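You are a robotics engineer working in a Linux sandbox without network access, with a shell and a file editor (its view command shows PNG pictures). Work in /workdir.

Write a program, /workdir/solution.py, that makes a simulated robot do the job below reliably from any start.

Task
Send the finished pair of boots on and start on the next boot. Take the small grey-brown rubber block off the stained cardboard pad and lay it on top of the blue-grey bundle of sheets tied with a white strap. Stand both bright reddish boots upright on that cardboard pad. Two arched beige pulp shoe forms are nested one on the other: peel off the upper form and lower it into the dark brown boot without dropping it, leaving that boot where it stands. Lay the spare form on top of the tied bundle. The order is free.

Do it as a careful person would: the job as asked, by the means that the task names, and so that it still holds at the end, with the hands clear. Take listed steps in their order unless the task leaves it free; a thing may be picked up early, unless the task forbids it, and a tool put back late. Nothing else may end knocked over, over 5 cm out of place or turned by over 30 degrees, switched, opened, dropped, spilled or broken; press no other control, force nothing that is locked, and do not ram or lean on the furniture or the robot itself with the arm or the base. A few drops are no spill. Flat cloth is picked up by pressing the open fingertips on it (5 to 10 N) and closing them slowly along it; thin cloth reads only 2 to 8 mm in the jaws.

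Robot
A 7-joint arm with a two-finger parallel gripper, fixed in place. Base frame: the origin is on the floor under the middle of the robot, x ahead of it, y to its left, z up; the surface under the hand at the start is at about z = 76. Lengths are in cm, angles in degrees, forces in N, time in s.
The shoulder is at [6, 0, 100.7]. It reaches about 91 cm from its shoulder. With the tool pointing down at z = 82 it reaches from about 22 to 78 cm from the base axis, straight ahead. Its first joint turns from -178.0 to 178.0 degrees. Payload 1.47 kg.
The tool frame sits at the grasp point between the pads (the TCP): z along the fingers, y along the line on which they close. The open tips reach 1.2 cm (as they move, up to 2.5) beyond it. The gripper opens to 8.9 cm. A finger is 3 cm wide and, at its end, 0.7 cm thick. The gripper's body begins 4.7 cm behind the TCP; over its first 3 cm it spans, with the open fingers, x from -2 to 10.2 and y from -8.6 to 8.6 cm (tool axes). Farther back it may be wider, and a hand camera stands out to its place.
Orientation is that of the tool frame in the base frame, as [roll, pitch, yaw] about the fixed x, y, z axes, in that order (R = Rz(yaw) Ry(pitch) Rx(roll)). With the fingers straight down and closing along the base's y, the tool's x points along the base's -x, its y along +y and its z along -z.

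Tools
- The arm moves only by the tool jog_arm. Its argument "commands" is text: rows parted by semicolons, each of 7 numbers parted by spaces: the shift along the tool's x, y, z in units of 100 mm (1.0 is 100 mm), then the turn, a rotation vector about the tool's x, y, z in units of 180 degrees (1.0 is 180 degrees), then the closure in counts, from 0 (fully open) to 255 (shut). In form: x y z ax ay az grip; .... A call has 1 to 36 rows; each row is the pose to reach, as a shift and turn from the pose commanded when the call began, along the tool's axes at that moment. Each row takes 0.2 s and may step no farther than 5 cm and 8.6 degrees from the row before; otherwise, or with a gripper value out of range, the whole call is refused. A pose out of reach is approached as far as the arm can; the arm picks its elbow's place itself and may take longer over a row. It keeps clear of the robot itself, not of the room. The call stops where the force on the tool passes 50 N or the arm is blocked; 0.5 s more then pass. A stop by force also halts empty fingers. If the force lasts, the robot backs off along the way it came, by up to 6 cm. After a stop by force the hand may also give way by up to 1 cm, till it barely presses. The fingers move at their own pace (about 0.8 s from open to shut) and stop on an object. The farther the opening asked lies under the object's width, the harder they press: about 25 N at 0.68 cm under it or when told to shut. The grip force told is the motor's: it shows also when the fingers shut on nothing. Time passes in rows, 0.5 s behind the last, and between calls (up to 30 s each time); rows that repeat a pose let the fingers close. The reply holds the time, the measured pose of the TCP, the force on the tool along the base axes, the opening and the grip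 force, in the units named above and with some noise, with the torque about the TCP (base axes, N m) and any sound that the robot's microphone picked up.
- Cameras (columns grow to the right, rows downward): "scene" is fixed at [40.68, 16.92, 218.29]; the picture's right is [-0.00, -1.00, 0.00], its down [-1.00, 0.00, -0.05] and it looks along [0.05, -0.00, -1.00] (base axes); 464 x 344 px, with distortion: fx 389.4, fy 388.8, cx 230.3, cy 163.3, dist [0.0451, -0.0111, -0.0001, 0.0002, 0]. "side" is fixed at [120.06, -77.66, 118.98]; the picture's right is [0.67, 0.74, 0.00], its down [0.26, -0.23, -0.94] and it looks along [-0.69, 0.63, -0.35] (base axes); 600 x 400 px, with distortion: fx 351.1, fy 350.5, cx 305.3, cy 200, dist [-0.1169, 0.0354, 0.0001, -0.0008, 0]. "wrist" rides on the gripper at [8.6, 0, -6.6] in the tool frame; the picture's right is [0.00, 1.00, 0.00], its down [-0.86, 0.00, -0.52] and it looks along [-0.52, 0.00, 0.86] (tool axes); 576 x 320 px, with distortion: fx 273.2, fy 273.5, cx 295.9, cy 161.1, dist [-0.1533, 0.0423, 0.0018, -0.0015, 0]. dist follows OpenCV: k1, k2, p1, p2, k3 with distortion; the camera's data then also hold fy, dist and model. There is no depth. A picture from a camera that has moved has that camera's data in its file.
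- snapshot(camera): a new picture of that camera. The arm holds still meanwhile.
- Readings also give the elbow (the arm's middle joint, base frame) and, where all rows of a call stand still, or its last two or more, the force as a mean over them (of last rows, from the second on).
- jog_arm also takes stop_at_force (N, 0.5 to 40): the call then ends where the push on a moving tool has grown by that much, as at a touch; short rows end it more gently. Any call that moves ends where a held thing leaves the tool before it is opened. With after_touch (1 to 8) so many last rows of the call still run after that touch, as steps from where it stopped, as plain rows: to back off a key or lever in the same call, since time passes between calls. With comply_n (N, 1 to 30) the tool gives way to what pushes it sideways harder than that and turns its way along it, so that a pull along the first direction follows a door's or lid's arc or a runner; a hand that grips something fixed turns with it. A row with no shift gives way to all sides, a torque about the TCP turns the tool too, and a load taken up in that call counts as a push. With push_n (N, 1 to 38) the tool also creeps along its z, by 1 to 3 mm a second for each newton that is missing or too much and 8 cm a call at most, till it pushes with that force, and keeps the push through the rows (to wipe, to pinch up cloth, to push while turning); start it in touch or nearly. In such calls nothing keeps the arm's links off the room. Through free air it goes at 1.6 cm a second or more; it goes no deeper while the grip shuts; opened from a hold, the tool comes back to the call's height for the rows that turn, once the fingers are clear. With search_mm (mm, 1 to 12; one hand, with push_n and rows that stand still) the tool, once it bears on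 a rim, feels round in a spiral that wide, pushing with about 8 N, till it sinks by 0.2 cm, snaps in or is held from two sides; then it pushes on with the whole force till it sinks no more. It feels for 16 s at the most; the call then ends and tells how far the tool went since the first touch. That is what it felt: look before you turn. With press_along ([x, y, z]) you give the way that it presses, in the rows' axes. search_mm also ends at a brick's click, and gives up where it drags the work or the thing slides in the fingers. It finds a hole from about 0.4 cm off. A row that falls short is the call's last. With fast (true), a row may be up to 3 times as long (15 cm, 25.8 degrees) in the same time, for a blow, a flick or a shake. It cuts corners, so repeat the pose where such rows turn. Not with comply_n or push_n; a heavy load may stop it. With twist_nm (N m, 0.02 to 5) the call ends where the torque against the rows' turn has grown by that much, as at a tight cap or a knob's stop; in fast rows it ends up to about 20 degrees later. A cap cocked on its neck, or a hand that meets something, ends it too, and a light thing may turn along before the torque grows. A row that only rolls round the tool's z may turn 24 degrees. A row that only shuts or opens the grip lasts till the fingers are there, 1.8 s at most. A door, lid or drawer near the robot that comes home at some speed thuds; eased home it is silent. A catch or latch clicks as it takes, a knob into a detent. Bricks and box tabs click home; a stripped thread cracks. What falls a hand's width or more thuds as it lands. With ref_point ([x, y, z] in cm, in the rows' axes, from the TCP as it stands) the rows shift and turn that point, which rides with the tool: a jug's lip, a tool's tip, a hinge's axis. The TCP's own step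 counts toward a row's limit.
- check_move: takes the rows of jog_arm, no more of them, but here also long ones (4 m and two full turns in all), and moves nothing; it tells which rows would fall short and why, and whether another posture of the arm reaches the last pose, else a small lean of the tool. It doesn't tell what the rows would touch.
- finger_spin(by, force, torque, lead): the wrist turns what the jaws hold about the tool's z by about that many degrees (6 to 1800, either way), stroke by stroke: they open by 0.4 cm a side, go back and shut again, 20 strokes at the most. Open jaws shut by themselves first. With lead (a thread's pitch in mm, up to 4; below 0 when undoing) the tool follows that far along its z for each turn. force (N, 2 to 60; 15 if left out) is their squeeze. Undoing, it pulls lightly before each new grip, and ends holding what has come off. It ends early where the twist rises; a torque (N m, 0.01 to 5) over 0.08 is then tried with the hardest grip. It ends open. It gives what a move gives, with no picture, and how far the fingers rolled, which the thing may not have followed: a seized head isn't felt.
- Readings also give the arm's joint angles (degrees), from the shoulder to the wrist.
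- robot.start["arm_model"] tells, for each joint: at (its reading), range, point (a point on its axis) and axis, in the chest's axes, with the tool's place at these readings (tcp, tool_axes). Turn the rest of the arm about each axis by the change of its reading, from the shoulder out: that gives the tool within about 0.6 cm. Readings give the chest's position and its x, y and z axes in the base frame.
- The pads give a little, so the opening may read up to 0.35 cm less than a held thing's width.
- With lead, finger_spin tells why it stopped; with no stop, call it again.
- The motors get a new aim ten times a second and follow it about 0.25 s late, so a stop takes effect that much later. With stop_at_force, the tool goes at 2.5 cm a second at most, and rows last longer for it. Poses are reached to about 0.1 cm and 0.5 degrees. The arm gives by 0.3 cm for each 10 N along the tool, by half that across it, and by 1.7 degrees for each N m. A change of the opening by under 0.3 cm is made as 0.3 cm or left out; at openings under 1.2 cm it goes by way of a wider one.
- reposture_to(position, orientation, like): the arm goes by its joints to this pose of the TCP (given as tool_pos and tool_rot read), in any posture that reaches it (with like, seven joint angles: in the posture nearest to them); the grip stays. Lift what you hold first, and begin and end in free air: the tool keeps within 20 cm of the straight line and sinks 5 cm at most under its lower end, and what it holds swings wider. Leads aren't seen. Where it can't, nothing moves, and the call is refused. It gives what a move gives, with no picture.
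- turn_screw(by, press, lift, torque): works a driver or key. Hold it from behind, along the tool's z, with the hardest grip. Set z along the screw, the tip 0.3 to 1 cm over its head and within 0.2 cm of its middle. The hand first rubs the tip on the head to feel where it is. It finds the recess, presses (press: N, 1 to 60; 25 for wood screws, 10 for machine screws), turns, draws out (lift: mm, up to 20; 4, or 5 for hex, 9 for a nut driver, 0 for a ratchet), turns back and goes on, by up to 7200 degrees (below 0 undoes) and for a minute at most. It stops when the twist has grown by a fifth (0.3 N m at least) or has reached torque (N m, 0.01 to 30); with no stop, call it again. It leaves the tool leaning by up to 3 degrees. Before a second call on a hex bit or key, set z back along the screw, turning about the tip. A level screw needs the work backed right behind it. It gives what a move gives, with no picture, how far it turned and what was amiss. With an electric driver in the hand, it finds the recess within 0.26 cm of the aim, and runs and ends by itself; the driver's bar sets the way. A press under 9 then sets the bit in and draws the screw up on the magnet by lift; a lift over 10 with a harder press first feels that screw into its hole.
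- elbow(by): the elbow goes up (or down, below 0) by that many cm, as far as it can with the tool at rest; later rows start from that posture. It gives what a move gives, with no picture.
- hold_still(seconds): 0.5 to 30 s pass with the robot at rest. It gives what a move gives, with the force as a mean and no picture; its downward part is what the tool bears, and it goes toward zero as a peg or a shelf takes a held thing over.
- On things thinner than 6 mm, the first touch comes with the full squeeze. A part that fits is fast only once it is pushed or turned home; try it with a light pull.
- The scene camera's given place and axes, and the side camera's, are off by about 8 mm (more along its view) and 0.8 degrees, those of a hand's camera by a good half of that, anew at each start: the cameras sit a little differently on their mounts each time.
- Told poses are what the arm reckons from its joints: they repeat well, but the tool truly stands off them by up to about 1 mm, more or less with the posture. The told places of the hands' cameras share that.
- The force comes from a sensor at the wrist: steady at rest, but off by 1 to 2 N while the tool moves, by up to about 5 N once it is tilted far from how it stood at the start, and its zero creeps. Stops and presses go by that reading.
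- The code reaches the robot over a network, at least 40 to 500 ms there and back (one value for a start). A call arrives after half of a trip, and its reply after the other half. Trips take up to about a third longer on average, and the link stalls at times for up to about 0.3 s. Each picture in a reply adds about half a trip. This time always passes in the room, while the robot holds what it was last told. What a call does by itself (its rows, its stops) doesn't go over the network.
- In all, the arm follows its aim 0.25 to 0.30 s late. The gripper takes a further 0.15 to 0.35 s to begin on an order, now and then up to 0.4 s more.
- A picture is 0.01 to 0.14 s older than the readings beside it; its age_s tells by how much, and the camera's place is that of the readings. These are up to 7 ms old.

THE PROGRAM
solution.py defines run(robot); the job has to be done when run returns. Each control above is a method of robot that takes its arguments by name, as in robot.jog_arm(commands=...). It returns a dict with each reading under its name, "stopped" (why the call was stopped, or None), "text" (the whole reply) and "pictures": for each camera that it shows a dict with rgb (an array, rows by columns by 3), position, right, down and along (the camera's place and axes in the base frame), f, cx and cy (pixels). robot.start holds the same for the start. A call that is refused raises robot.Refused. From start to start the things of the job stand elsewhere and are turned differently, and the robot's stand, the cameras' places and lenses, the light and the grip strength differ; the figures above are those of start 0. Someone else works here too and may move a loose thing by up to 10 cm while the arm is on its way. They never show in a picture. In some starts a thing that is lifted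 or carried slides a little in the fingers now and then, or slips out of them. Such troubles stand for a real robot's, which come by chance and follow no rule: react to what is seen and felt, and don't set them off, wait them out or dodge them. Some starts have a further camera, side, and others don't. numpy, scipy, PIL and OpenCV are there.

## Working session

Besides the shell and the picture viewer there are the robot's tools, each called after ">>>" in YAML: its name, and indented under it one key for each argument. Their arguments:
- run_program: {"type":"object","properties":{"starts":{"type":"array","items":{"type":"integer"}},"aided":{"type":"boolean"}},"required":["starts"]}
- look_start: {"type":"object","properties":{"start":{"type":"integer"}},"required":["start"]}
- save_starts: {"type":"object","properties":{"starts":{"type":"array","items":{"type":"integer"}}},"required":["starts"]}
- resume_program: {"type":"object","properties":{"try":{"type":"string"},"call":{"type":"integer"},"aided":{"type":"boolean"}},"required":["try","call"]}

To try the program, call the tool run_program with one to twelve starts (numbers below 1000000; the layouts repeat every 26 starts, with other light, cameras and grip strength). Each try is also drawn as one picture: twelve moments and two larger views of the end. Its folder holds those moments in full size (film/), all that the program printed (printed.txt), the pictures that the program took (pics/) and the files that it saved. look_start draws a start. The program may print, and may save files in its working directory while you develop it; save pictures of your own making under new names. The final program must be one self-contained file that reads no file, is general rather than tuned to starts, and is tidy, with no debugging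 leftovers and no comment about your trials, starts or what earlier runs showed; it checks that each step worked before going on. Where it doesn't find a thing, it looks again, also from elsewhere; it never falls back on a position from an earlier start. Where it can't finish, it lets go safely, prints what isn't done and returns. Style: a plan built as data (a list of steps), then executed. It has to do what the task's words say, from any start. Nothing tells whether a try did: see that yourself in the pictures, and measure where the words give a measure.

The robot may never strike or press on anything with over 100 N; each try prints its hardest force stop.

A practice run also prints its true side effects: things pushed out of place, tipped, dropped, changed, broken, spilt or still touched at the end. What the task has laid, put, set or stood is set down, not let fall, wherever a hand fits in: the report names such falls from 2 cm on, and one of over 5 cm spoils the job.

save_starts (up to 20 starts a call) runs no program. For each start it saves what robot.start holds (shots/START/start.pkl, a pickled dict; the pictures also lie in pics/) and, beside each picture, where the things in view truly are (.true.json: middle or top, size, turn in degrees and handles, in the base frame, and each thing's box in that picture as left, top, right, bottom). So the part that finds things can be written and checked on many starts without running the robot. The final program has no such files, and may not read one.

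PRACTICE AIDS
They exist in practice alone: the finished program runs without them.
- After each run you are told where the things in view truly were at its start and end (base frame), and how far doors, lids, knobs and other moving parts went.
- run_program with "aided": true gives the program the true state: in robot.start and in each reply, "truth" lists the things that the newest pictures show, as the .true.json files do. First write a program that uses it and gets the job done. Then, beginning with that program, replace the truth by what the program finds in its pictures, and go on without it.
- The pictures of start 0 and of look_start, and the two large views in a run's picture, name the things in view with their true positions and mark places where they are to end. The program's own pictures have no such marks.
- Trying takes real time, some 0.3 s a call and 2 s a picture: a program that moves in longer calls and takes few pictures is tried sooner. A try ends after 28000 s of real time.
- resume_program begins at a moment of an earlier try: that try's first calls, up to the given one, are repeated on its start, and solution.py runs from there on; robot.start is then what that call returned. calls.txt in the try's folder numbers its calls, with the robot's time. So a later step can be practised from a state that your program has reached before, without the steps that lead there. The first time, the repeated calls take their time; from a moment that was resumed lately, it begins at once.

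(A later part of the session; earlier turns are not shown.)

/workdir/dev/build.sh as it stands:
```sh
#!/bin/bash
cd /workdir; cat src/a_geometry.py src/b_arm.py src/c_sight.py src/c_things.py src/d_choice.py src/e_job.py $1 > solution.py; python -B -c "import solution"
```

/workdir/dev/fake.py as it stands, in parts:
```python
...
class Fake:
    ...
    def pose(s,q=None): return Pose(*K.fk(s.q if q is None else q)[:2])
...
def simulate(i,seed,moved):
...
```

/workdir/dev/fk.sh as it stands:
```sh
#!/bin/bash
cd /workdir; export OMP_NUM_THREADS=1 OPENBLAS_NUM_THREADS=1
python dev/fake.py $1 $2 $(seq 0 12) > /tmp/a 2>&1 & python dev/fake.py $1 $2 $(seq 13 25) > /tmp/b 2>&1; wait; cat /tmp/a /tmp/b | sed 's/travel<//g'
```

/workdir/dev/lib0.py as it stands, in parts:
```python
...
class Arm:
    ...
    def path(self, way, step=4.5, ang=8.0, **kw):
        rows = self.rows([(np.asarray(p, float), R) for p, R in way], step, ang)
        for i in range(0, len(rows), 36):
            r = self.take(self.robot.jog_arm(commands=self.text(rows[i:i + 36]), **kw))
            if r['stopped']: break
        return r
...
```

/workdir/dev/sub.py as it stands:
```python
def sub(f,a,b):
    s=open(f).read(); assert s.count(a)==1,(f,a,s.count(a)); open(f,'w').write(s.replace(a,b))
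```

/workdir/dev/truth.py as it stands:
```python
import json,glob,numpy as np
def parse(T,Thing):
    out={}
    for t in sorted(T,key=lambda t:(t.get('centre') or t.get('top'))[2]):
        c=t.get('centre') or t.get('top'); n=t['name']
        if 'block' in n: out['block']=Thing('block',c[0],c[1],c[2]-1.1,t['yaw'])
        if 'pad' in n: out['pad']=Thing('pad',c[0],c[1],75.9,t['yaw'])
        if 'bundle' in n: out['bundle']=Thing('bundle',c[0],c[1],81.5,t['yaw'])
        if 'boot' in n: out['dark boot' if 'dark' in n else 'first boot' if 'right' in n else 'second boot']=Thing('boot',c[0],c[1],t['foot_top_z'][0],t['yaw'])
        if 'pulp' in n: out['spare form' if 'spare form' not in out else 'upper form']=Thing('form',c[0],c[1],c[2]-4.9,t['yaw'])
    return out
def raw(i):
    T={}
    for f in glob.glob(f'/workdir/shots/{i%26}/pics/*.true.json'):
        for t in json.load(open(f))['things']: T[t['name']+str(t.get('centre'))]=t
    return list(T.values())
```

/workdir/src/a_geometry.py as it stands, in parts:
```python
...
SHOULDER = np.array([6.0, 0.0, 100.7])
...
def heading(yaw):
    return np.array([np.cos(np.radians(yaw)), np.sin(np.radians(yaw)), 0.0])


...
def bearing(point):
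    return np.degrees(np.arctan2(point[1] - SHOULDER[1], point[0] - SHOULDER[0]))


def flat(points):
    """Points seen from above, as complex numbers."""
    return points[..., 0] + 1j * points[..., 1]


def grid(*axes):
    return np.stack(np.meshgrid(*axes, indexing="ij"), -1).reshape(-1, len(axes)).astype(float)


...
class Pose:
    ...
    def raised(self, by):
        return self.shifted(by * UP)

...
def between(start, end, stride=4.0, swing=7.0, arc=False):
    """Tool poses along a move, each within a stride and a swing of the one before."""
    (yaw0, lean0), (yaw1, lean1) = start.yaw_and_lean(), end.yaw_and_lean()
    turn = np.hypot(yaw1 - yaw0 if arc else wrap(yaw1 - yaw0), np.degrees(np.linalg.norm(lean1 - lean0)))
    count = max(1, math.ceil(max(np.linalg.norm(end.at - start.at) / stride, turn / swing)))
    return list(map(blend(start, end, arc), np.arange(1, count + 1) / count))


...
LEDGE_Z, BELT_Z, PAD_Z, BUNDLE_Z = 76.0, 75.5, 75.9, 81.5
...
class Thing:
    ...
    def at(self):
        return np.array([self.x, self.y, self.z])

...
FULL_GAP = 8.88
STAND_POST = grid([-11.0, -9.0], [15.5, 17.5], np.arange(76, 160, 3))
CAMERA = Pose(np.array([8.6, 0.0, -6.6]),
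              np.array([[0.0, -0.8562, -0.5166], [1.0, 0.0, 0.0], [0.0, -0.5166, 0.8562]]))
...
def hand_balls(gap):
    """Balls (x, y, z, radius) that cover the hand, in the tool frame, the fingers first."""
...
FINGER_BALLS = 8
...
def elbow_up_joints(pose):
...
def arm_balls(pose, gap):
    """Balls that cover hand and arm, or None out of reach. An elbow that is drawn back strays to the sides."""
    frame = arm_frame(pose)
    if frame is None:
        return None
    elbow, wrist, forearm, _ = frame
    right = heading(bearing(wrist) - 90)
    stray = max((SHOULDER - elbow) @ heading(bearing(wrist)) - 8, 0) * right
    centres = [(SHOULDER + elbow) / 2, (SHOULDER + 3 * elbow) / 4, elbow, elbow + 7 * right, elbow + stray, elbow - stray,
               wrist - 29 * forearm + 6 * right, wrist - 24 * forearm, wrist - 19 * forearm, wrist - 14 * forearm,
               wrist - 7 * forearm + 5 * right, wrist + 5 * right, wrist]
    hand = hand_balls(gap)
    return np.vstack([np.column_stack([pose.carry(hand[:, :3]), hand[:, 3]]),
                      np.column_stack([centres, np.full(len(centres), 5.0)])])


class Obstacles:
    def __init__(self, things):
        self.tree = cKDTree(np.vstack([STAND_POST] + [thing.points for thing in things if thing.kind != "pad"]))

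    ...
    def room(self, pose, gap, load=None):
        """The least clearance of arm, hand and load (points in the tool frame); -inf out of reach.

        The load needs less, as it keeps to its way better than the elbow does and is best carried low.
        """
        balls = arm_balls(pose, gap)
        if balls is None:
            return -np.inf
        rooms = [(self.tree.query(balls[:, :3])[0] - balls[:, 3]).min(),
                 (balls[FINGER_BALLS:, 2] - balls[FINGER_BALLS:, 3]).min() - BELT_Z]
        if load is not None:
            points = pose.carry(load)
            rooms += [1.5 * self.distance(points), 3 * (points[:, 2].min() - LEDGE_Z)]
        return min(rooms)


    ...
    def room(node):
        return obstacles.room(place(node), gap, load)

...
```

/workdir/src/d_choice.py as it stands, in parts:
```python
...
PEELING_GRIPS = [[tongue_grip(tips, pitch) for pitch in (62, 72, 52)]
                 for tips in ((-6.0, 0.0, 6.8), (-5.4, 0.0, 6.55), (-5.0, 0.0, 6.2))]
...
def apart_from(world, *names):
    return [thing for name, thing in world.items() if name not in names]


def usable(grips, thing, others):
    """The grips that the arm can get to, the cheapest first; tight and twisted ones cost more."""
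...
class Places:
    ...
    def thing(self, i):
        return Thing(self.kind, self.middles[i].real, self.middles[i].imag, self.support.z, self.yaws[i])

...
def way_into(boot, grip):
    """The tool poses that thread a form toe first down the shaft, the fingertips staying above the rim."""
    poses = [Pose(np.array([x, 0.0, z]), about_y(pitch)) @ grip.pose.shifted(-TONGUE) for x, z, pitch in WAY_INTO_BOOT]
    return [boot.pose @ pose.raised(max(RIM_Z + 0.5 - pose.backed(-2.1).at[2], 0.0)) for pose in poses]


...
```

```bash
cd /workdir && cat src/e_job.py
```

```text
# ---------------------------------------------------------------- handling

# Bearings, distance from the shoulder and pitch of the hand; the second round is for what the first one misses.
SURVEY_ROUNDS = [((-88, -44, 0, 44, 88), 38, 55), ((-100, -66, -22, 22, 66, 100), 44, 58)]
THINGS = {"pad", "bundle", "block", *PAIR, "dark boot", "upper form", "spare form"}


def lookout(yaw, distance, pitch):
    return Pose(SHOULDER + distance * heading(yaw) + 36 * UP, pitched(yaw, pitch))


class Job:
    """The arm, what is known of the things, and the moves that all steps share."""

    def __init__(self, robot):
        self.robot, self.arm = robot, Arm(robot)
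        self.eyes = None
        self.world = {}
        self.held = None
        self.grip = None

    def obstacles(self):
        return Obstacles(apart_from(self.world, self.held))

    def load(self):
        """The points of the held thing in the tool frame."""
        return self.grip.pose.inverse().carry(SHAPES[self.world[self.held].kind]) if self.held else None

    def travel(self, pose):
        """Go to a pose through free air; where the arm runs into its limits, square it up and go on."""
        arm = self.arm
        for _ in range(3):
            stopped = arm.ease_wrist() or arm.cruise(route(arm.pose, pose, self.obstacles(), arm.gap, self.load()))
            if stopped != FELL_SHORT:
                break
            above = arm.pose.raised(5)
            self.expect_free(arm.square_up(above if arm_frame(above) else lookout(bearing(above.at), 44, 70)))
        self.expect_free(stopped)

    def expect_free(self, stopped):
        """Check that a move ran to its end, with what was held still in the fingers."""
        if self.held and not self.has_hold():
            name, self.held = self.held, None
            raise Setback(f"the {name} is not in the fingers")
        if stopped:
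            raise Setback(f"the arm was stopped: {stopped}")

    def has_hold(self):
        narrowest, widest = self.grip.holding_gaps
        if self.grip.gentle:
            self.arm.close_gently(narrowest)
        return narrowest < self.arm.gap < widest and self.arm.squeeze > 2.5

    def picture(self):
        return self.robot.snapshot(camera="wrist")["pictures"]["wrist"]

    def view_past_load(self, picture):
        view = self.eyes.view(picture, self.arm.gap)
        return view.past([view.hand.carry(self.load())]) if self.held else view

    def survey(self):
        """Look all round and note where the things are."""
        pictures, held = [], {self.held: self.world[self.held]} if self.held else {}
        for bearings, distance, pitch in SURVEY_ROUNDS:
            for yaw in sorted(bearings, reverse=bool(bearing(self.arm.pose.at) > 0)):
                self.travel(lookout(yaw, distance, pitch))
                pictures.append(self.picture())
            self.eyes = self.eyes or Eyes(pictures)
            self.world = find_things(list(map(self.view_past_load, pictures)), self.world) | held
            if THINGS <= set(self.world):
                return

    def look_at(self, name, distance, sides=(0.0,)):
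        """Look down on a thing, with it to these sides of the picture; tells whether it is about where it was."""
        thing, obstacles, pictures = self.world[name], self.obstacles(), []
        yaw = bearing(thing.focus)
        if self.held:
            yaw += np.clip(wrap(thing.yaw - yaw, 180), -60, 60)

        def room(pose):
            return min(obstacles.room(pose, self.arm.gap, self.load()), obstacles.room(pose.backed(2), self.arm.gap), 5)

        for side in sides:
            sights = [CAMERA.carry((distance + extra) * np.array([side, -0.15, 1])) for extra in (0, 6, 12)]
            stances = [pitched(yaw, pitch) for pitch in (62, 54, 72, 46, 82, 38, 92)]
            pose = max((Pose(thing.focus - axes @ sight, axes) for sight, axes in product(sights, stances)), key=room)
            if room(pose) > LEAST_ROOM:
                self.travel(pose)
                pictures.append(self.picture())
        return self.refresh(name, pictures)

    def refresh(self, name, pictures=None):
        """Note just where a thing in sight is; tells whether it is about where it was."""
        thing = self.world[name]
        boots = bodies(other for other in self.world.values() if other.kind == "boot" != thing.kind)
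        found = find_again([self.view_past_load(picture).past(boots) for picture in pictures or [self.picture()]], thing)
        self.world[name] = found or thing
        return found is not None

    def check_grip(self):
        """See how a held boot or form now sits between the fingers; they hide too much of the block."""
        kind = self.world[self.held].kind
        if kind == "block":
            return
        view = self.eyes.view(self.picture(), self.arm.gap)
        seen = find_in_hand(view, kind, view.hand @ self.grip.pose.inverse(), view.hand.backed(-1.5).at)
        self.grip = replace(self.grip, pose=seen.inverse() @ view.hand,
                            standoff=seen.inverse() @ view.hand @ self.grip.pose.inverse() @ self.grip.standoff)

    def pick(self, name, choose):
        """Take hold of a thing; choose() gives the grip and the place, anew whenever it has moved."""
        arm = self.arm
        grip, place = choose()
        for _ in range(3):
            self.travel(self.world[name].pose @ grip.standoff)
            if not self.refresh(name):
                raise Setback(f"the {name} is not where it was")
            grip, place = choose()
            if arm.is_near(self.world[name].pose @ grip.standoff, 2.5, 12.0):
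                break
        else:
            self.travel(self.world[name].pose @ grip.standoff)
        standoff, pose = self.world[name].pose @ grip.standoff, self.world[name].pose @ grip.pose
        arm.fingers(grip.opening)
        self.expect_free(arm.line(blend(standoff, pose)(0.35)))
        self.expect_free(arm.line(pose, 0.5, stop_at_force=8))
        if grip.gentle:
            arm.pinch_lightly(*grip.holding_gaps)
        else:
            arm.fingers(0)
        self.held, self.grip = name, grip
        self.expect_free(arm.line(pose.raised(HOVER), 0.6))
        return place

    def set_down(self, place):
        """Lower the held thing onto a place until it touches, and let go."""
        arm, pose = self.arm, place.pose @ self.grip.pose
        self.travel(pose.raised(HOVER))
        self.check_grip()
        pose = place.pose @ self.grip.pose
        arm.follow(between(arm.pose, pose.raised(0.8), 0.5) + between(pose.raised(0.8), pose.raised(-0.5), 0.12),
                   stop_at_force=7 if place.kind == "boot" else 3)
        self.expect_free(None)
        self.let_go(place, arm.pose @ self.grip.pose.inverse() @ self.grip.standoff)

    def let_go(self, place, way_out):
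        self.arm.fingers(self.grip.opening)
        self.world[self.held], self.held = place, None
        self.expect_free(self.arm.line(way_out, 1.2))
        self.arm.fingers(FULL_GAP)

    def recover(self):
        """After a setback, put back what is held and get the hand clear."""
        arm = self.arm
        if self.held:
            with suppress(Setback):
                self.set_down(self.world[self.held])
        with suppress(Setback):
            if self.held:
                arm.line(arm.pose.raised(BELT_Z - arm.pose.carry(self.load())[:, 2].min()), 0.4, stop_at_force=5)
            arm.fingers(max(arm.gap + 1.0, 3.0))
            arm.line(arm.pose.raised(np.clip(115 - arm.pose.at[2], 0, STANDOFF)), stop_at_force=10)
            arm.fingers(FULL_GAP)
        self.held = None


def put_on(job, step):
    if step.thing == "spare form" and nested(job.world):
        raise Blocked("the upper form still sits on it")
    if step.target == "pad" and not job.look_at("pad", 44):
        raise Setback("the pad is not where it was")
    place = job.pick(step.thing, lambda: choose_move(job.world, step.thing, step.target, step.grips))
    job.set_down(place)
    if not job.refresh(step.thing):
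        raise Setback(f"the {step.thing} is not where it was put")


def peel_off(job, step):
    """Lift the upper form alone; where the other one comes along, put both back and grip farther forward."""
    for grips in step.grips:
        if not job.look_at(step.thing, 28):
            raise Setback(f"the {step.thing} is not where it was")
        on_the_other = nested(job.world)
        job.pick(step.thing, lambda: (choose_tongue_grip(job.world, step.thing, step.target, grips), None))
        job.expect_free(job.arm.line(job.arm.pose.raised(8), 1.0))
        job.check_grip()
        if not on_the_other or job.look_at("spare form", 32, (-0.53,)):
            return
        job.set_down(job.world[step.thing])
    raise Setback("the forms do not come apart")


def feel_along(arm, way):
    """Go down the way, yielding to light touches; returns the poses that were reached."""
    unloaded = []
    for pose in way[:2]:
        arm.follow(between(arm.pose, pose) + [pose] * 3)
        unloaded.append(arm.force)
    pitches = np.array(WAY_INTO_BOOT)[:, 2]
    shares = (pitches - pitches[0]) / (pitches[1] - pitches[0])
    eased, passed = np.zeros(3), way[:2]
    for pose, share in zip(way[2:], shares[2:]):
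        for _ in range(5):
            stopped = arm.line(pose.shifted(eased), 0.5, stop_at_force=8)
            push = arm.force - (1 - share) * unloaded[0] - share * unloaded[1]
            if np.linalg.norm(push) > 0.9:
                eased += np.clip(0.1 * push, -0.2, 0.2)
            if not stopped and np.linalg.norm(push) < 2.5:
                passed.append(arm.pose)
                break
        else:
            break
    return passed


def put_into(job, step):
    arm = job.arm
    peel_off(job, step)
    if not job.look_at(step.target, 25, (-0.53, 0.53)):
        job.survey()
        if step.target not in job.world or not job.look_at(step.target, 25, (-0.53, 0.53)):
            raise Setback(f"the {step.target} is not to be seen")
    boot = job.world[step.target]
    job.travel(way_into(boot, job.grip)[0])
    job.check_grip()
    passed = feel_along(arm, way_into(boot, job.grip))
    if len(passed) <= DEEP_ENOUGH or not hides_toe(job.eyes.view(job.picture(), arm.gap), boot):
        arm.follow(through([arm.pose] + passed[::-1], 0.7, 4.0))
        job.expect_free("the form does not go down the shaft")
    job.expect_free(None)
    job.let_go(form_inside(boot), arm.pose.backed(STANDOFF))
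    if not holds_form([job.view_past_load(job.picture())], boot):
        raise Setback("the form does not show in the boot")


def lies_on(world, step):
    return rests_on(world[step.thing], world[step.target])


def sits_in(world, step):
    return math.dist(world[step.thing].at, form_inside(world[step.target]).at) < 3


# ---------------------------------------------------------------- the plan

@dataclass(frozen=True)
class Step:
    words: str
    thing: str
    target: str
    grips: list
    act: Callable
    check: Callable

    def missing(self, world):
        return [name for name in (self.thing, self.target) if name not in world]

    def done(self, world):
        return not self.missing(world) and self.check(world, self)


PLAN = [
    Step("lay the rubber block on the bundle", "block", "bundle", BLOCK_GRIPS, put_on, lies_on),
    Step("stand one reddish boot on the pad", "first boot", "pad", SHAFT_GRIPS, put_on, lies_on),
    Step("stand the other reddish boot on the pad", "second boot", "pad", SHAFT_GRIPS, put_on, lies_on),
    Step("lower the upper form into the dark boot", "upper form", "dark boot", PEELING_GRIPS, put_into, sits_in),
    Step("lay the spare form on the bundle", "spare form", "bundle", FORM_GRIPS, put_on, lies_on),
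]
ROUNDS, ATTEMPTS = 3, 2


def carry_out(job, step):
    """Do a step unless it is done; after a setback, look round afresh and begin it again."""
    for _ in range(ATTEMPTS):
        if step.missing(job.world) or step.done(job.world):
            return
        try:
            step.act(job, step)
        except Blocked as reason:
            print(f"Putting off '{step.words}': {reason}.")
            return
        except Setback as reason:
            print(f"Setback in '{step.words}': {reason}.")
            job.recover()
            look_round(job)


def look_round(job):
    for _ in range(ATTEMPTS):
        try:
            return job.survey()
        except Setback as reason:
            print(f"Setback in looking round: {reason}.")
            job.recover()


def run(robot):
    job = Job(robot)
    look_round(job)
    for _ in range(ROUNDS):
        for step in PLAN:
            carry_out(job, step)
        look_round(job)
        if all(step.done(job.world) for step in PLAN):
            print("All done.")
            return
    for step in PLAN:
        if not step.done(job.world):
            print(f"Not done: {step.words}.", *[f"The {name} was not found." for name in step.missing(job.world)])
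```

```bash
cd /workdir && cat dev/fake.py dev/z_rec.py dev/sub.py dev/lg.sh dev/sh.py
```

```text
"""Offline arm simulation: min-norm IK, true clearances. usage: fake.py seed moved layouts..."""
import sys,time,io,contextlib,collections; sys.path[:0]=['dev','.']
from q2 import *
import solution as S
LIM=K.lim.copy(); LIM[3,0]=22
def ik(q,pose,it=8,lam=1.0):
    q=q.copy()
    for _ in range(it):
        pp,RR,P,W=K.fk(q); e=np.r_[pose.at-pp,30*Rotation.from_matrix(pose.axes@RR.T).as_rotvec()]
        if np.linalg.norm(e)<.05: break
        J=np.vstack([np.cross(W,pp-P).T,30*W.T])
        for k in range(2):
            d=np.degrees(J.T@np.linalg.solve(J@J.T+lam*np.eye(6),e)); d*=min(1,8/np.abs(d).max())
            hit=((q+d<LIM[:,0])|(q+d>LIM[:,1]))
            if not hit.any(): break
            J[:,hit]=0
        q=np.clip(q+d,LIM[:,0],LIM[:,1])
    return q,np.linalg.norm(e)
POST=grid([-11.0,-9.0],[15.5,17.5],np.arange(76,160,3)); PT=cKDTree(POST)
class Fake:
    class Refused(Exception): pass
    def __init__(s,i,rng,moved):
        s.rng=rng; s.W=truth.parse(truth.raw(i),Thing); s.W['upper form']=replace(s.W['spare form'],z=76.4); s.W['spare form']=replace(s.W['spare form'],z=76.)
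        W=s.W; s.note=''
        if moved: s.move(moved)
        if abs(bearing(W['first boot'].at)-bearing(W['pad'].at))>abs(bearing(W['second boot'].at)-bearing(W['pad'].at)): W['first boot'],W['second boot']=W['second boot'],W['first boot']
        s.q=np.array(pickle.load(open(f'shots/{rng.integers(26)}/start.pkl','rb'))['joint angles']); s.gap=8.88; s.sq=0; s.n=0
        s.worst={}; s.trace=[]; s.start=s.reply()
    def move(s,which):
        W=s.W; ly=W['spare form'].yaw-10; f0=W['spare form']
        for _ in range(300):
            n=s.rng.choice(['block','first boot','second boot','dark boot','spare form']) if which=='any' else which
            d=s.rng.uniform(4,10)*heading(s.rng.uniform(0,360)); t=replace(W[n],x=W[n].x+d[0],y=W[n].y+d[1],yaw=W[n].yaw+s.rng.uniform(-25,25))
            if n=='block':
                if W['pad'].margin(t.points)<0 or np.hypot(t.x-6,t.y)>87: continue
            elif abs(d@heading(ly))>4 or Obstacles([u for k,u in W.items() if k!=n and not(u.kind==t.kind=='form')]).distance(t.points)<1.5: continue
            W[n]=t
            if n=='spare form': W['upper form']=replace(t,z=76.4)
            s.note=n; return
    def pose(s,q=None): return Pose(*K.fk(s.q if q is None else q)[:2])
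    def reply(s,stopped=None):
        p=s.pose(); s.n+=1
        if hasattr(s,'job'): s.trace.append((s.n,s.tag(),p.at.round(1),s.q.round().astype(int)))
        return {'tool_pos':p.at,'tool_rot':Rotation.from_matrix(p.axes).as_euler('xyz',degrees=True),'finger_gap':s.gap,'gripper_force':s.sq,'contact_force':[0,0,0],'joint angles':s.q.tolist(),'stopped':stopped}
    def tag(s):
        fr=sys._getframe(2); st=[]
        while fr and fr.f_code.co_name!='run':
            if 'solution' in fr.f_code.co_filename and fr.f_code.co_name not in('jog','follow','cruise','carry_out','put_on','put_into','<genexpr>'): st.append(fr.f_code.co_name)
            if fr.f_code.co_name=='carry_out': st.append(fr.f_locals['step'].thing[:5])
            fr=fr.f_back
        return '<'.join(st)
    def rec(s,k,v):
        if v<s.worst.get(k,(99,))[0]: s.worst[k]=(round(float(v),1),s.n+1,s.tag())
    def check(s,q):
        j=s.job; p=s.pose(q); tag=s.tag()
        key=(j.held,tuple(s.W.values()))
        if getattr(s,'key',None)!=key: s.key=key; s.tree=cKDTree(np.vstack([t.points for k,t in s.W.items() if k not in('pad',j.held)]))
        B=true_balls(q); s.rec('arm',min(s.tree.query(B)[0].min(),B[:,2].min()-76)-5); s.rec('post',PT.query(B)[0].min()-5)
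        if 'travel' in tag:
            H=hand_balls(s.gap); s.rec('hand',(s.tree.query(p.carry(H[:,:3]))[0]-H[:,3]).min())
            if j.held: L=p.carry(j.load()); s.rec('load',min(s.tree.query(L)[0].min(),L[:,2].min()-76))
    def jog_arm(s,commands,**kw):
        p0=s.pose()
        for row in commands.split(';'):
            r=np.array(row.split(),float); q,e=ik(s.q,p0@Pose(r[:3]*10,Rotation.from_rotvec(r[3:6]*np.pi).as_matrix()),20)
            s.q=q; s.check(q)
            if e>1: s.rec('short',-e); break
        want=8.88*(1-r[6]/255); p=s.pose(); tip=p.backed(-2).at; w=0
        for k,t in s.W.items():
            l=t.pose.inverse().carry(tip)
            if t.kind=='block' and np.linalg.norm(l)<3.5: w=7.4 if abs(p.axes[:,1]@heading(t.yaw))>.7 else 5
            if t.kind=='boot' and np.linalg.norm(l-[-6.8,0,13])<6 and l[2]<16: w=.5
            if t.kind=='form' and abs(l[0])<8 and abs(l[1])<1.5 and l[2]<8: w=5.4
        if s.job.held: w=s.w
        s.w=w; s.gap=max(want,w); s.sq=10*(want<w)
        return s.reply('force' if 'stop_at_force' in kw and s.tag().startswith('set_down') else None)
    def reposture_to(s,position,orientation,like):
        goal=Pose(np.array(position),Rotation.from_euler('xyz',orientation,degrees=True).as_matrix())
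        q,e=ik(np.clip(like,LIM[:,0],LIM[:,1]),goal,40)
        if e>.2: raise s.Refused()
        p0=s.pose(); ts=np.linspace(0,1,9)[1:]; ps=[s.pose(s.q+t*(q-s.q)) for t in ts]
        if min(p.at[2] for p in ps)<min(p0.at[2],goal.at[2])-5: s.rec('refused',0); raise s.Refused()
        for t,p in zip(ts,ps): s.check(s.q+t*(q-s.q)); s.rec('wander',-np.linalg.norm(p.at-p0.at-t*(goal.at-p0.at)))
        s.q=q; return s.reply()
    def snapshot(s,camera): return {'pictures':{'wrist':None}}
    def seen(s,t,sd): n=s.rng.normal(size=3)*sd; return replace(t,x=t.x+n[0],y=t.y+n[1],yaw=t.yaw+4*n[2])
J0=S.Job
def simulate(i,seed,moved):
    F=Fake(i,np.random.default_rng([seed,i]),moved)
    class J(J0):
        def __init__(s,r): super().__init__(r); F.job=s; s.eyes=type('E',(),{'view':lambda *a:None})()
        def view_past_load(s,p): return None
        def refresh(s,name,pictures=None):
            if pictures is not None and len(pictures)<1+(name=='dark boot'): F.rec('views',len(pictures))
            s.world[name]=F.seen(F.W[name],.12); return True
        def check_grip(s): pass
        def let_go(s,place,*a): F.W[s.held]=place; super().let_go(place,*a)
    S.Job=J; S.find_things=lambda v,k:{n:F.seen(t,.35) for n,t in F.W.items()}; S.holds_form=S.hides_toe=lambda *a:True
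    out=io.StringIO()
    with contextlib.redirect_stdout(out): S.run(F)
    return F,out.getvalue()
if __name__=='__main__':
    seed=int(sys.argv[1]); moved=sys.argv[2].strip('-'); v='v' in sys.argv
    for i in [int(a) for a in sys.argv[3:] if a!='v'] or range(26):
        t0=time.time(); F,out=simulate(i,seed,moved)
        if v:
            for t in F.trace: print(*t)
        lim=dict(arm=2,post=0.5,hand=1.5,load=.5,wander=-3.5,short=0,refused=1,views=2)
        print(i,F.note,'m%.1f'%min(F.W['pad'].margin(F.W[n].points) for n in PAIR),'n%d %.0fs'%(F.n,time.time()-t0),*['%s %s'%(k,' '.join(map(str,w)))+' |' for k,w in F.worst.items() if w[0]<lim[k]],' '.join(dict.fromkeys(out.replace('All done.','').strip().split('\n')))[:400],flush=True)

import pickle,sys
SHOTS=[]
class Rec:
    def __init__(s,r): s.r=r; s.start=r.start; s.Refused=r.Refused; s.n=0; s.log=open('log.txt','w'); s.gap=8.88; Rec.me=s
    def __getattr__(s,k):
        def f(**kw):
            r=getattr(s.r,k)(**kw); s.n+=1
            fr=sys._getframe(1); st=[]; nm=''
            while fr and len(st)<6 and fr.f_code.co_name not in('run','carry_out'):
                st.append(fr.f_code.co_name); nm=nm or fr.f_locals.get('name',''); fr=fr.f_back
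            st='<'.join(x for x in st if x not in('jog','follow','w'))
            if 'tool_pos' in r:
                s.gap=r['finger_gap']; snd=[l for l in r['text'].split('\n') if 'sound' in l or 'hear' in l]
                print(s.n,st,'t',r['time_s'],r['tool_pos'],'F',r['contact_force'],'T',r['wrist_torque'],'gap',r['finger_gap'],r['gripper_force'],'q',np.round(r['joint angles']).astype(int).tolist(),r.get('stopped') or '',*snd,file=s.log)
                if snd: print('!SOUND',s.n,st,snd)
            else: print(s.n,st,'shot',len(SHOTS),file=s.log)
            if k=='snapshot': SHOTS.append(dict(tag='survey' if 'survey' in st else nm or st,n=s.n,pic=r['pictures']['wrist'],gap=s.gap,truth=r.get('truth',[])))
            if r.get('stopped') and ('set_down' not in st or 'left the tool' in r['stopped']): print('!STOP',s.n,st,r['stopped'][:70])
            if 'truth' in r: print('      ',' | '.join('%s %s y%d t%d'%(t['name'][:11],t['centre'],t['yaw'],t['tilt']) for t in r['truth'] if 'tilt' in t),file=s.log)
            s.log.flush()
            return r
        return f
def _wrap(n):
    o=getattr(Job,n)
    def w(job,*a):
        W=dict(job.world); g=job.grip; r=o(job,*a)
        if n=='check_grip' and job.held!='block':
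            d=g.pose@job.grip.pose.inverse(); e=np.r_[job.grip.pose.backed(-2).at-g.pose.backed(-2).at,Rotation.from_matrix(d.axes).as_rotvec(degrees=True)].round(2)
            print('#grip',job.held,e,file=Rec.me.log)
            if np.abs(e[:3]).max()>.7 or np.abs(e[3:]).max()>5 or np.abs(e).max()<.005: print('!GRIP',Rec.me.n,job.held,e.round(1))
        for k,t in job.world.items():
            if W.get(k)!=t:
                print('#seen',k,np.round([t.x,t.y,t.z,t.yaw],2),file=Rec.me.log)
                if k in W and min(math.dist(t.at,u.at) for u in W.values() if u.kind==t.kind)>1.8: print('!MOVED',Rec.me.n,k,(t.at-W[k].at).round(1))
        if r is False: print('!UNSEEN',Rec.me.n,a[0])
        return r
    setattr(Job,n,w)
for _n in('refresh','survey','check_grip'): _wrap(_n)
_run=run
def run(robot):
    try: _run(Rec(robot))
    finally: pickle.dump(SHOTS,open('myshots.pkl','wb'))
def sub(f,a,b):
    s=open(f).read(); assert s.count(a)==1,(f,a,s.count(a)); open(f,'w').write(s.replace(a,b))
#!/bin/bash
# lg.sh run from to
awk -v a=$2 -v b=$3 '/^[0-9]+ /{p=($1>=a && $1<=b)} p' runs/$1/log.txt | sed -e 's/stained car[^|]*|//; s/ q \[[^]]*\]//; s/<put_into//; s/<put_on//; s/ T \[[^]]*\]//; s/: the force on the tool changed.*/ FORCE/' $4 | awk '/^      /{ if($0==l) next; l=$0} {print}' | cut -c1-${W:-190}
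import sys,pickle; sys.path[:0]=['dev','.']
import cv2,numpy as np
from mont import mont
S=pickle.load(open(f'runs/{sys.argv[1]}/myshots.pkl','rb'))
ims=[]
for i in map(int,sys.argv[2].split(',')):
    im=np.uint8(S[i]['pic']['rgb']).copy(); cv2.putText(im,f"{i} n{S[i]['n']} {S[i]['tag'][:30]}",(5,15),0,.5,(0,255,255)); ims.append(im)
mont(ims,'dev/m.png',int(sys.argv[3]) if len(sys.argv)>3 else 2,float(sys.argv[4]) if len(sys.argv)>4 else 1.0)
```

```bash
cd /workdir && cat dev/q2.py dev/q.py | head -80; cat > /tmp/d14.py <<'E'
import sys; sys.path[:0]=['dev','.']
from fake import *
for i in map(int,sys.argv[1:]):
    F=Fake(i,np.random.default_rng(0),'')
    W=F.W
    print({k:np.round([t.x,t.y,t.yaw]).tolist() for k,t in W.items()})
    ob=Obstacles(apart_from(W,'upper form','dark boot','spare form'))
    for g in PEELING_GRIPS[0]:
        print('usable',len(usable([g],W['upper form'],apart_from(W,'upper form','spare form'))),[round(ob.room(p,5.5),1) for p in way_into(W['dark boot'],g)])
        o2=Obstacles(apart_from(W,'upper form','spare form'))
        for p in (W['upper form'].pose@g.pose,W['upper form'].pose@g.standoff,*way_into(W['dark boot'],g)[::3]):
            b=arm_balls(p,7.4)
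            if b is None: print('  none'); continue
            d=o2.tree.query(b[:,:3])[0]-b[:,3]; print('  ',d.argmin()-len(hand_balls(7.4)),round(d.min(),1),b[d.argmin()].round(),np.round(elbow_up_joints(p)))
E
python /tmp/d14.py 14
```

```text
import sys; sys.path[:0]=['dev','.']
from q import *
import truth
def true_balls(q):
    p,R,P,W=K.fk(np.array(q,float)); E,Wr,f=P[3],P[5],W[4]
    c=[(SHOULDER+E)/2,(SHOULDER+3*E)/4,E,E-7*W[3],Wr-29*f-6*W[3],Wr-24*f,Wr-19*f,Wr-14*f,Wr-7*f-5*W[5],Wr-5*W[5],Wr]
    return np.array(c)
def troom(q,O):
    d=O.tree.query(true_balls(q))[0]-5; return d.min(),d.argmin()
if __name__=='__main__':
    W=truth.parse(truth.raw(6),Thing); O=Obstacles(apart_from(W,'block'))
    for q in ([23,73,22,52,11,9,-42],[21,76,28,54,24,5,-60],[22,78,26,49,2,10,-38],[15,62,28,74,13,2,-46],[-1,72,63,76,63,-17,-122]):
        p,R,_,_=K.fk(np.array(q,float)); print(q,troom(q,O),O.room(Pose(p,R),8.88))
    for run in sorted(glob.glob('runs/0[34]*')):
        try: rs=list(rows(run))
        except FileNotFoundError: continue
        i=int(run.split('start')[1].split('_')[0])%26; W=truth.parse(truth.raw(i),Thing); O=Obstacles(apart_from(W,'block'))
        out=[]
        for n,tag,q in rs:
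            if 'let_go' in tag: break
            p,R,_,_=K.fk(q); out.append((round(troom(q,O)[0],1),int(troom(q,O)[1]),round(O.room(Pose(p,R),8.88),1),n,q.astype(int).tolist(),round(np.degrees(np.arcsin(-R[2,2])))))
        if out and min(out)[0]<2.9: print(run[5:],i,*min(out))
import sys,re,glob,pickle; sys.path[:0]=['dev','.']
from lib0 import Kin
from solution import *
K=Kin(pickle.load(open('shots/0/start.pkl','rb')))
def rows(run):
    for l in open(f'{run}/log.txt'):
        m=re.match(r'(\d+) (\S+) t .* q (\[[^]]*\])',l)
        if m: yield int(m.group(1)),m.group(2),np.array(eval(m.group(3)),float)
if __name__=='__main__':
  for run in sorted(sum([glob.glob(a) for a in sys.argv[1:]],[])):
    prev=None
    for n,tag,q in rows(run):
        if tag.startswith('square_up'):
            p,R,_,_=K.fk(q); pose=Pose(p,R)
            if arm_frame(pose) and abs(q[2])>14:
                like=np.array(elbow_up_joints(pose)); p2,R2,_,_=K.fk(like)
                print(run[5:],n,prev.astype(int),'->',q.astype(int),'like',like.round().astype(int),'err %.1f %.0f'%(np.linalg.norm(p2-p),np.degrees(Rotation.from_matrix(R2@R.T).magnitude())))
        prev=q
{'pad': [47.0, -66.0, 28.0], 'block': [39.0, -76.0, 28.0], 'spare form': [10.0, -40.0, -35.0], 'upper form': [10.0, -40.0, -35.0], 'bundle': [63.0, 13.0, -134.0], 'first boot': [23.0, -32.0, -68.0], 'dark boot': [42.0, -12.0, 142.0], 'second boot': [31.0, -26.0, -61.0]}
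usable 1 [np.float64(12.1), np.float64(-2.1), np.float64(-2.6), np.float64(-2.6), np.float64(-1.6), np.float64(0.2), np.float64(2.2), np.float64(5.0), np.float64(7.3), np.float64(9.9), np.float64(10.5)]
   -10 9.4 [  6. -29.  91.   2.] [-102.  -14.    0.  156.   48.   36. -106.]
   3 6.9 [  1.  10. 129.   5.] [-105.  -26.    0.  151.   35.   50.  -92.]
   2 12.1 [  1.   2. 130.   5.] [ -18.  -20.    0.  111.   -4.   79. -160.]
   5 -2.6 [ -8.  13. 125.   5.] [ -15.  -46.    0.  160.  -36.   27. -130.]
   5 2.2 [ -5.   9. 127.   5.] [ -17.  -37.    0.  161.  -32.   24. -133.]
   -13 1.0 [ 46. -10.  94.   1.] [ -18.  -26.    0.  151.  -14.   34. -149.]
usable 1 [np.float64(8.3), np.float64(-4.2), np.float64(-4.5), np.float64(-4.1), np.float64(-2.5), np.float64(-0.8), np.float64(0.6), np.float64(2.8), np.float64(4.8), np.float64(6.8), np.float64(9.6)]
   -10 8.6 [  7. -30.  91.   2.] [-98. -14.   0. 155.  30.  34. -87.]
   3 6.7 [  0.   9. 129.   5.] [-100.  -25.    0.  148.   21.   51.  -78.]
   5 8.3 [ -3.   4. 129.   5.] [ -16.  -28.    0.  121.   -8.   68. -156.]
   5 -4.1 [ -8.  16. 124.   5.] [ -18.  -48.    0.  165.  -60.   18. -110.]
   5 0.6 [ -5.  11. 127.   5.] [ -21.  -39.    0.  166.  -58.   15. -110.]
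   -13 1.0 [ 46. -10.  94.   1.] [ -18.  -30.    0.  159.  -29.   22. -137.]
usable 1 [np.float64(16.0), np.float64(1.3), np.float64(0.6), np.float64(0.3), np.float64(0.8), np.float64(3.1), np.float64(5.4), np.float64(8.5), np.float64(10.1), np.float64(10.3), np.float64(10.6)]
   -17 10.0 [  8. -33.  84.   1.] [-108.  -12.    0.  157.   62.   42. -124.]
   3 7.6 [  2.  10. 129.   5.] [-111.  -26.    0.  153.   48.   53. -106.]
   2 16.0 [  5.   0. 130.   5.] [ -20.  -11.    0.  100.   -0.   91. -162.]
   5 0.3 [ -7.  11. 126.   5.] [ -15.  -41.    0.  153.  -22.   37. -143.]
   -17 3.1 [ 40. -16.  97.   1.] [ -16.  -33.    0.  154.  -17.   35. -146.]
   -13 1.1 [ 46. -11.  95.   1.] [ -19.  -20.    0.  142.   -6.   46. -157.]
```

```bash
cd /workdir && ls runs | tr '\n' ' '; for r in runs/*7814*; do echo $r; grep -E "feel_along" $r/log.txt | sed -e 's/ F \[.* q / q /' | cut -c1-150; cat $r/printed.txt | head; done
```

```text
003_start3 004_start3 005_start0 006_start3 007_start3 008_start0 009_start3 010_start2 011_start3 012_start3 013_start3 014_start3 015_start3 016_start0 016_start1 016_start2 016_start3 016_start4 016_start5 016_start6 016_start7 017_start0 018_start12 019_start12 020_start0 020_start6 021_start0 022_start0 022_start6 023_start0 024_start0 025_start0 026_start0 027_start0 028_start0 029_start0 030_start0 031_start0 032_start0 033_start0 034_start0 035_start0 036_start0 037_start17 037_start6 038_start1 038_start2 038_start3 038_start4 038_start5 038_start6 039_start3 040_start3 041_start114 041_start141 041_start29 041_start33 041_start60 041_start87 042_start260019 042_start26015 042_start2612 042_start52016 042_start5213 042_start78018 042_start7814 043_start20 043_start21 043_start22 043_start23 044_start21 044_start23 044_start24 044_start25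 045_start1040 045_start1041 045_start1042 045_start1043 045_start1044 045_start1045 045_start1046 045_start1047 045_start1048 045_start1049 045_start1050 045_start1051 046_start1046 runs/042_start7814
116 feel_along<put_into<carry_out t 250.7 [44.64, -14.14, 114.5] q [-3, -20, -11, 110, -8, 80, -156]  
117 feel_along<put_into<carry_out t 253.2 [43.56, -13.55, 112.65] q [-12, -45, -1, 147, -29, 40, -139]  
118 line<feel_along<put_into<carry_out t 255.8 [43.23, -13.22, 108.75] q [-13, -46, 0, 153, -32, 34, -136]  
119 line<feel_along<put_into<carry_out t 258.9 [42.69, -12.71, 103.67] q [-16, -45, 1, 160, -35, 27, -131]  
120 line<feel_along<put_into<carry_out t 261.1 [42.36, -12.63, 100.66] q [-20, -44, 4, 164, -38, 21, -128]  
121 line<feel_along<put_into<carry_out t 262.8 [42.56, -12.58, 98.86] q [-18, -40, 2, 163, -36, 22, -129]  
122 line<feel_along<put_into<carry_out t 264.4 [42.74, -12.87, 97.84] q [-16, -37, -1, 161, -33, 24, -132]  
123 line<feel_along<put_into<carry_out t 266.1 [43.35, -13.25, 96.91] q [-13, -33, -4, 158, -30, 28, -135]  
124 line<feel_along<put_into<carry_out t 267.5 [43.58, -13.54, 96.27] q [-10, -30, -8, 155, -26, 31, -140]  
125 line<feel_along<put_into<carry_out t 268.8 [44.06, -13.83, 95.72] q [-8, -26, -10, 150, -22, 35, -143]  
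126 line<feel_along<put_into<carry_out t 270.2 [44.68, -14.31, 95.72] q [-4, -21, -13, 144, -15, 43, -149]  
127 line<feel_along<put_into<carry_out t 271.4 [44.5, -14.25, 95.81] q [-4, -21, -13, 144, -15, 43, -150]  
All done.
```

```bash
cd /workdir && python - <<'E'
import sys; sys.path[:0]=['dev']
from sub import sub
f='src/a_geometry.py'
sub(f,'''STAND_POST = grid([-11.0, -9.0], [15.5, 17.5], np.arange(76, 160, 3))
''','''STAND_POST, POST_RADIUS = complex(-10.0, 16.5), 1.4
''')
sub(f,'''    """Balls that cover hand and arm, or None out of reach. An elbow that is drawn back strays to the sides."""''','''    """Balls that cover hand and arm, or None out of reach."""''')
sub(f,'''    stray = max((SHOULDER - elbow) @ heading(bearing(wrist)) - 8, 0) * right
    centres = [(SHOULDER + elbow) / 2, (SHOULDER + 3 * elbow) / 4, elbow, elbow + 7 * right, elbow + stray, elbow - stray,
''','''    centres = [(SHOULDER + elbow) / 2, (SHOULDER + 3 * elbow) / 4, elbow, elbow + 7 * right,
''')
sub(f,'''        self.tree = cKDTree(np.vstack([STAND_POST] + [thing.points for thing in things if thing.kind != "pad"]))''',
'''        self.tree = cKDTree(np.vstack([np.empty((0, 3))] + [thing.points for thing in things if thing.kind != "pad"]))''')
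sub(f,'''        The load needs less, as it keeps to its way better than the elbow does and is best carried low.
''','''        The load needs less, as it keeps to its way and is best carried low; the elbow, which strays, needs more
        from the stand's post.
''')
sub(f,'''                 (balls[FINGER_BALLS:, 2] - balls[FINGER_BALLS:, 3]).min() - BELT_Z]''','''                 (balls[FINGER_BALLS:, 2] - balls[FINGER_BALLS:, 3]).min() - BELT_Z,
                 0.7 + 0.4 * ((np.abs(flat(balls) - STAND_POST) - balls[:, 3]).min() - POST_RADIUS)]''')
E
dev/build.sh && time dev/fk.sh 0 -
```

```text
0  m1.5 n160 10s 
1  m1.3 n171 14s 
2  m-0.2 n181 14s 
3  m0.8 n165 10s 
4  m1.4 n166 11s 
5  m1.0 n160 12s 
6  m0.9 n212 26s arm 1.2 30 set_down<recover<block | Setback in 'lay the rubber block on the bundle': there is no clear way for the arm.
7  m0.1 n158 15s 
8  m0.9 n163 14s 
9  m-0.1 n151 16s 
10  m0.8 n210 30s arm 1.2 38 set_down<block | Setback in 'stand one reddish boot on the pad': there is no clear way for the arm.
11  m1.3 n167 16s 
12  m1.4 n153 15s 
13  m0.8 n169 14s 
14  m-0.2 n183 16s post -1.0 77 line<pick<secon | wander -17.3 64 square_up<set_down<first | 
15  m0.9 n160 9s 
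16  m1.0 n157 9s wander -4.8 3 square_up<survey<look_round | 
17  m1.3 n172 11s 
18  m1.2 n162 11s 
19  m1.1 n158 14s 
20  m0.0 n159 14s 
21  m-41.2 n437 106s Setback in 'stand one reddish boot on the pad': there is no clear way for the arm. Setback in 'stand the other reddish boot on the pad': there is no clear way for the arm. Not done: stand the other reddish boot on the pad.
22  m1.1 n166 11s 
23  m0.8 n241 42s Setback in 'stand the other reddish boot on the pad': there is no clear way for the arm.
24  m0.8 n170 13s 
25  m0.0 n163 18s wander -4.8 3 square_up<survey<look_round | 
real	4m48.863s
user	7m34.055s
sys	0m30.667s
```

```bash
cd /workdir && cat > /tmp/dr.py <<'E'
import sys; sys.path[:0]=['dev','.']
from fake import *
r0=S.route
class Quit(Exception): pass
def r(start,end,ob,gap,load):
    try: return r0(start,end,ob,gap,load)
    except S.Setback:
        print('FAIL',start.at.round(1),end.at.round(1),sys._getframe(2).f_code.co_name)
        for p in [start]+between(start,end,3,6,arc=True):
            b=arm_balls(p,gap)
            print(p.at.round(), 'None' if b is None else (round(ob.room(p,gap,load),1),round(ob.room(p,gap),1),round((np.abs(flat(b)-STAND_POST)-b[:,3]).min(),1),np.round(elbow_up_joints(p))), [round(float(ob.room(p.raised(h),gap,load)),1) for h in (3,6,12,21)])
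        raise Quit
S.route=r
for i in map(int,sys.argv[3:]):
    try: simulate(i,int(sys.argv[1]),sys.argv[2].strip('-'))
    except Quit: pass
E
cp /tmp/dr.py dev/dr.py; python dev/dr.py 0 - 6 21 | sed 's/np.float64//g'
```

```text
(no output)
```

```bash
cd /workdir && sed -i 's/^r0=S.route/r0=S.route\nimport functools; print=functools.partial(print,file=sys.__stdout__)/' dev/dr.py; python dev/dr.py 0 - 6 21 | sed 's/np.float64//g'
```

```text
FAIL [76.2 48.5 81.5] [-6.  58.9 87.1] set_down
[76. 48. 81.] ((3.8), (3.8), (24.6), array([ 33.,  73.,   0.,  44.,  37.,  24., -49.])) [5.7, 7.2, 9.3, -inf]
[73. 51. 82.] ((5.9), (5.9), (23.9), array([ 36.,  69.,   0.,  51.,  39.,  21., -50.])) [7.7, 9.3, 9.6, 9.6]
[71. 53. 82.] ((7.4), (7.4), (23.1), array([ 39.,  66.,   0.,  57.,  41.,  18., -51.])) [9.1, 9.3, 9.3, 9.3]
[68. 55. 82.] ((7.6), (7.6), (22.4), array([ 42.,  63.,   0.,  62.,  43.,  15., -52.])) [9.1, 9.0, 9.0, 8.9]
[65. 57. 82.] ((7.7), (7.7), (21.7), array([ 45.,  60.,   0.,  66.,  44.,  13., -53.])) [8.8, 8.8, 8.7, 8.6]
[62. 59. 82.] ((5.1), (5.1), (21.0), array([ 48.,  58.,   0.,  70.,  46.,  10., -53.])) [6.0, 7.5, 8.4, 8.4]
[58. 60. 83.] ((2.3), (2.3), (20.3), array([ 51.,  56.,   0.,  74.,  47.,   8., -53.])) [3.4, 5.1, 8.2, 8.1]
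[55. 62. 83.] ((-0.3), (-0.3), (19.5), array([ 54.,  54.,   0.,  77.,  49.,   6., -53.])) [1.1, 3.2, 7.9, 7.9]
[52. 63. 83.] ((-2.1), (-2.1), (18.8), array([ 57.,  52.,   0.,  80.,  50.,   4., -53.])) [-0.4, 2.0, 7.5, 7.6]
[49. 64. 83.] ((-1.6), (-1.6), (18.1), array([ 60.,  50.,   0.,  83.,  51.,   3., -53.])) [-0.3, 1.8, 7.2, 7.4]
[46. 65. 83.] ((-2.7), (-2.7), (17.4), array([ 63.,  48.,   0.,  86.,  52.,   1., -53.])) [-0.7, 1.9, 7.2, 7.2]
[43. 66. 84.] ((-1.1), (-1.1), (16.7), array([ 66.,  47.,   0.,  89.,  53.,  -1., -52.])) [-0.3, 1.8, 7.0, 7.0]
[40. 67. 84.] ((0.9), (0.9), (16.1), array([ 69.,  45.,   0.,  91.,  54.,  -3., -51.])) [1.1, 2.5, 6.8, 6.8]
[36. 67. 84.] ((2.1), (2.1), (15.4), array([ 72.,  44.,   0.,  94.,  54.,  -4., -50.])) [2.1, 3.4, 6.7, 6.7]
[33. 67. 84.] ((-1.2), (-1.2), (15.9), array([ 69.,  41.,   0., 102.,   6.,  -8.,  -5.])) [1.1, 4.1, 6.6, 6.6]
[30. 68. 84.] ((2.1), (2.1), (14.8), array([ 75.,  40.,   0., 103.,  29.,  -9., -24.])) [1.9, 4.8, 6.4, 6.4]
[27. 68. 85.] ((1.4), (1.4), (16.5), array([ 66.,  40.,   0.,  96., -79.,  -3.,  77.])) [3.4, 6.0, 6.3, 6.2]
[24. 68. 85.] ((3.5), (3.5), (16.0), array([ 68.,  38.,   0.,  97., -86.,  -2.,  84.])) [5.2, 6.4, 6.2, 6.0]
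[21. 67. 85.] ((3.8), (3.8), (15.5), array([ 71.,  36.,   0.,  99., -90.,  -0.,  90.])) [5.7, 6.2, 6.0, 5.8]
[18. 67. 85.] ((2.2), (2.2), (15.0), array([ 74.,  34.,   0., 101., -93.,   1.,  94.])) [4.9, 6.1, 5.8, 5.6]
[15. 67. 85.] ((1.9), (1.9), (14.5), array([ 77.,  33.,   0., 103., -96.,   2.,  98.])) [4.8, 5.8, 5.6, 5.5]
[12. 66. 86.] ((2.1), (2.1), (13.8), array([ 80.,  31.,   0., 105., -97.,   3., 101.])) [5.0, 5.6, 5.4, 5.4]
[ 9. 65. 86.] ((2.2), (2.2), (13.1), array([ 82.,  29.,   0., 107., -98.,   5., 103.])) [5.2, 5.3, 5.2, 5.2]
[ 7. 65. 86.] ((2.4), (2.4), (12.4), array([ 85.,  27.,   0., 109., -99.,   6., 105.])) [5.1, 5.0, 5.0, 4.8]
[ 4. 64. 86.] ((2.6), (2.6), (11.6), array([ 88.,  26.,   0., 111., -99.,   7., 106.])) [4.8, 4.8, 4.9, 4.3]
[ 1. 63. 86.] ((2.8), (2.8), (10.7), array([ 91.,  24.,   0., 113., -99.,   9., 108.])) [4.5, 4.6, 4.6, 3.9]
[-1. 61. 87.] ((3.0), (3.0), (10.0), array([ 94.,  22.,   0., 115., -99.,  10., 109.])) [4.3, 4.4, 4.1, 3.5]
[-4. 60. 87.] ((3.3), (3.3), (9.3), array([ 97.,  20.,   0., 117., -98.,  11., 110.])) [4.1, 4.2, 3.6, 3.2]
[-6. 59. 87.] ((3.5), (3.5), (8.8), array([100.,  19.,   0., 119., -98.,  13., 111.])) [3.9, 3.7, 3.2, 2.8]
FAIL [ 33.5 -66.5 110.3] [ 23.6 -25.8 100.8] pick
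[ 34. -66. 110.] ((10.9), (10.9), (27.0), array([-68.,  29.,   0.,  66.,  -0.,  57.,  -0.])) [11.1, 11.3, -inf, -inf]
[ 33. -64. 110.] ((10.4), (10.4), (25.8), array([-67.,  23.,   0.,  75.,  -0.,  55.,   0.])) [10.5, 10.7, -inf, -inf]
[ 33. -61. 109.] ((10.0), (10.0), (24.6), array([-66.,  18.,   0.,  83.,  -0.,  53.,   1.])) [10.0, 10.1, 10.6, -inf]
[ 33. -58. 108.] ((9.5), (9.5), (23.5), array([-65.,  13.,   0.,  91.,  -1.,  52.,   1.])) [9.6, 9.6, 10.0, -inf]
[ 32. -55. 108.] ((9.1), (9.1), (22.4), array([-64.,   8.,   0.,  97.,  -1.,  52.,   2.])) [9.1, 9.2, 9.5, -inf]
[ 32. -52. 107.] ((8.7), (8.7), (21.4), array([-63.,   4.,   0., 103.,  -1.,  51.,   2.])) [8.7, 8.7, 9.0, 10.1]
[ 31. -49. 106.] ((8.3), (8.3), (20.3), array([-62.,  -1.,   0., 109.,  -1.,  51.,   3.])) [8.2, 8.3, 8.5, 9.4]
[ 31. -47. 106.] ((7.8), (7.8), (19.2), array([-62.,  -5.,   0., 114.,  -1.,  51.,   3.])) [7.8, 7.8, 8.0, 8.8]
[ 30. -44. 105.] ((7.2), (7.2), (17.6), array([-61.,  -9.,   0., 119.,  -1.,  52.,   4.])) [7.1, 7.1, 7.4, 8.2]
[ 29. -41. 105.] ((6.3), (6.3), (15.5), array([-60., -14.,   0., 124.,  -1.,  53.,   4.])) [6.2, 6.2, 6.5, 7.7]
[ 29. -39. 104.] ((5.5), (5.5), (13.3), array([-59., -18.,   0., 128.,  -1.,  54.,   5.])) [5.4, 5.4, 5.7, 6.9]
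[ 28. -36. 103.] ((4.6), (4.6), (11.2), array([-58., -23.,   0., 133.,  -1.,  55.,   5.])) [4.5, 4.5, 4.8, 6.0]
[ 27. -33. 103.] ((3.8), (3.8), (9.1), array([-57., -27.,   0., 137.,  -1.,  57.,   5.])) [3.7, 3.7, 4.0, 5.2]
[ 26. -31. 102.] ((2.9), (2.9), (6.9), array([-57., -32.,   0., 141.,  -1.,  59.,   6.])) [2.8, 2.9, 3.2, 4.3]
[ 25. -28. 101.] ((2.1), (2.1), (4.8), array([-56., -37.,   0., 145.,  -1.,  61.,   6.])) [2.0, 2.1, 2.4, 3.6]
[ 24. -26. 101.] ((1.3), (1.3), (2.9), array([-55., -42.,   0., 148.,  -1.,  64.,   6.])) [1.3, 1.3, 1.7, 2.8]
```

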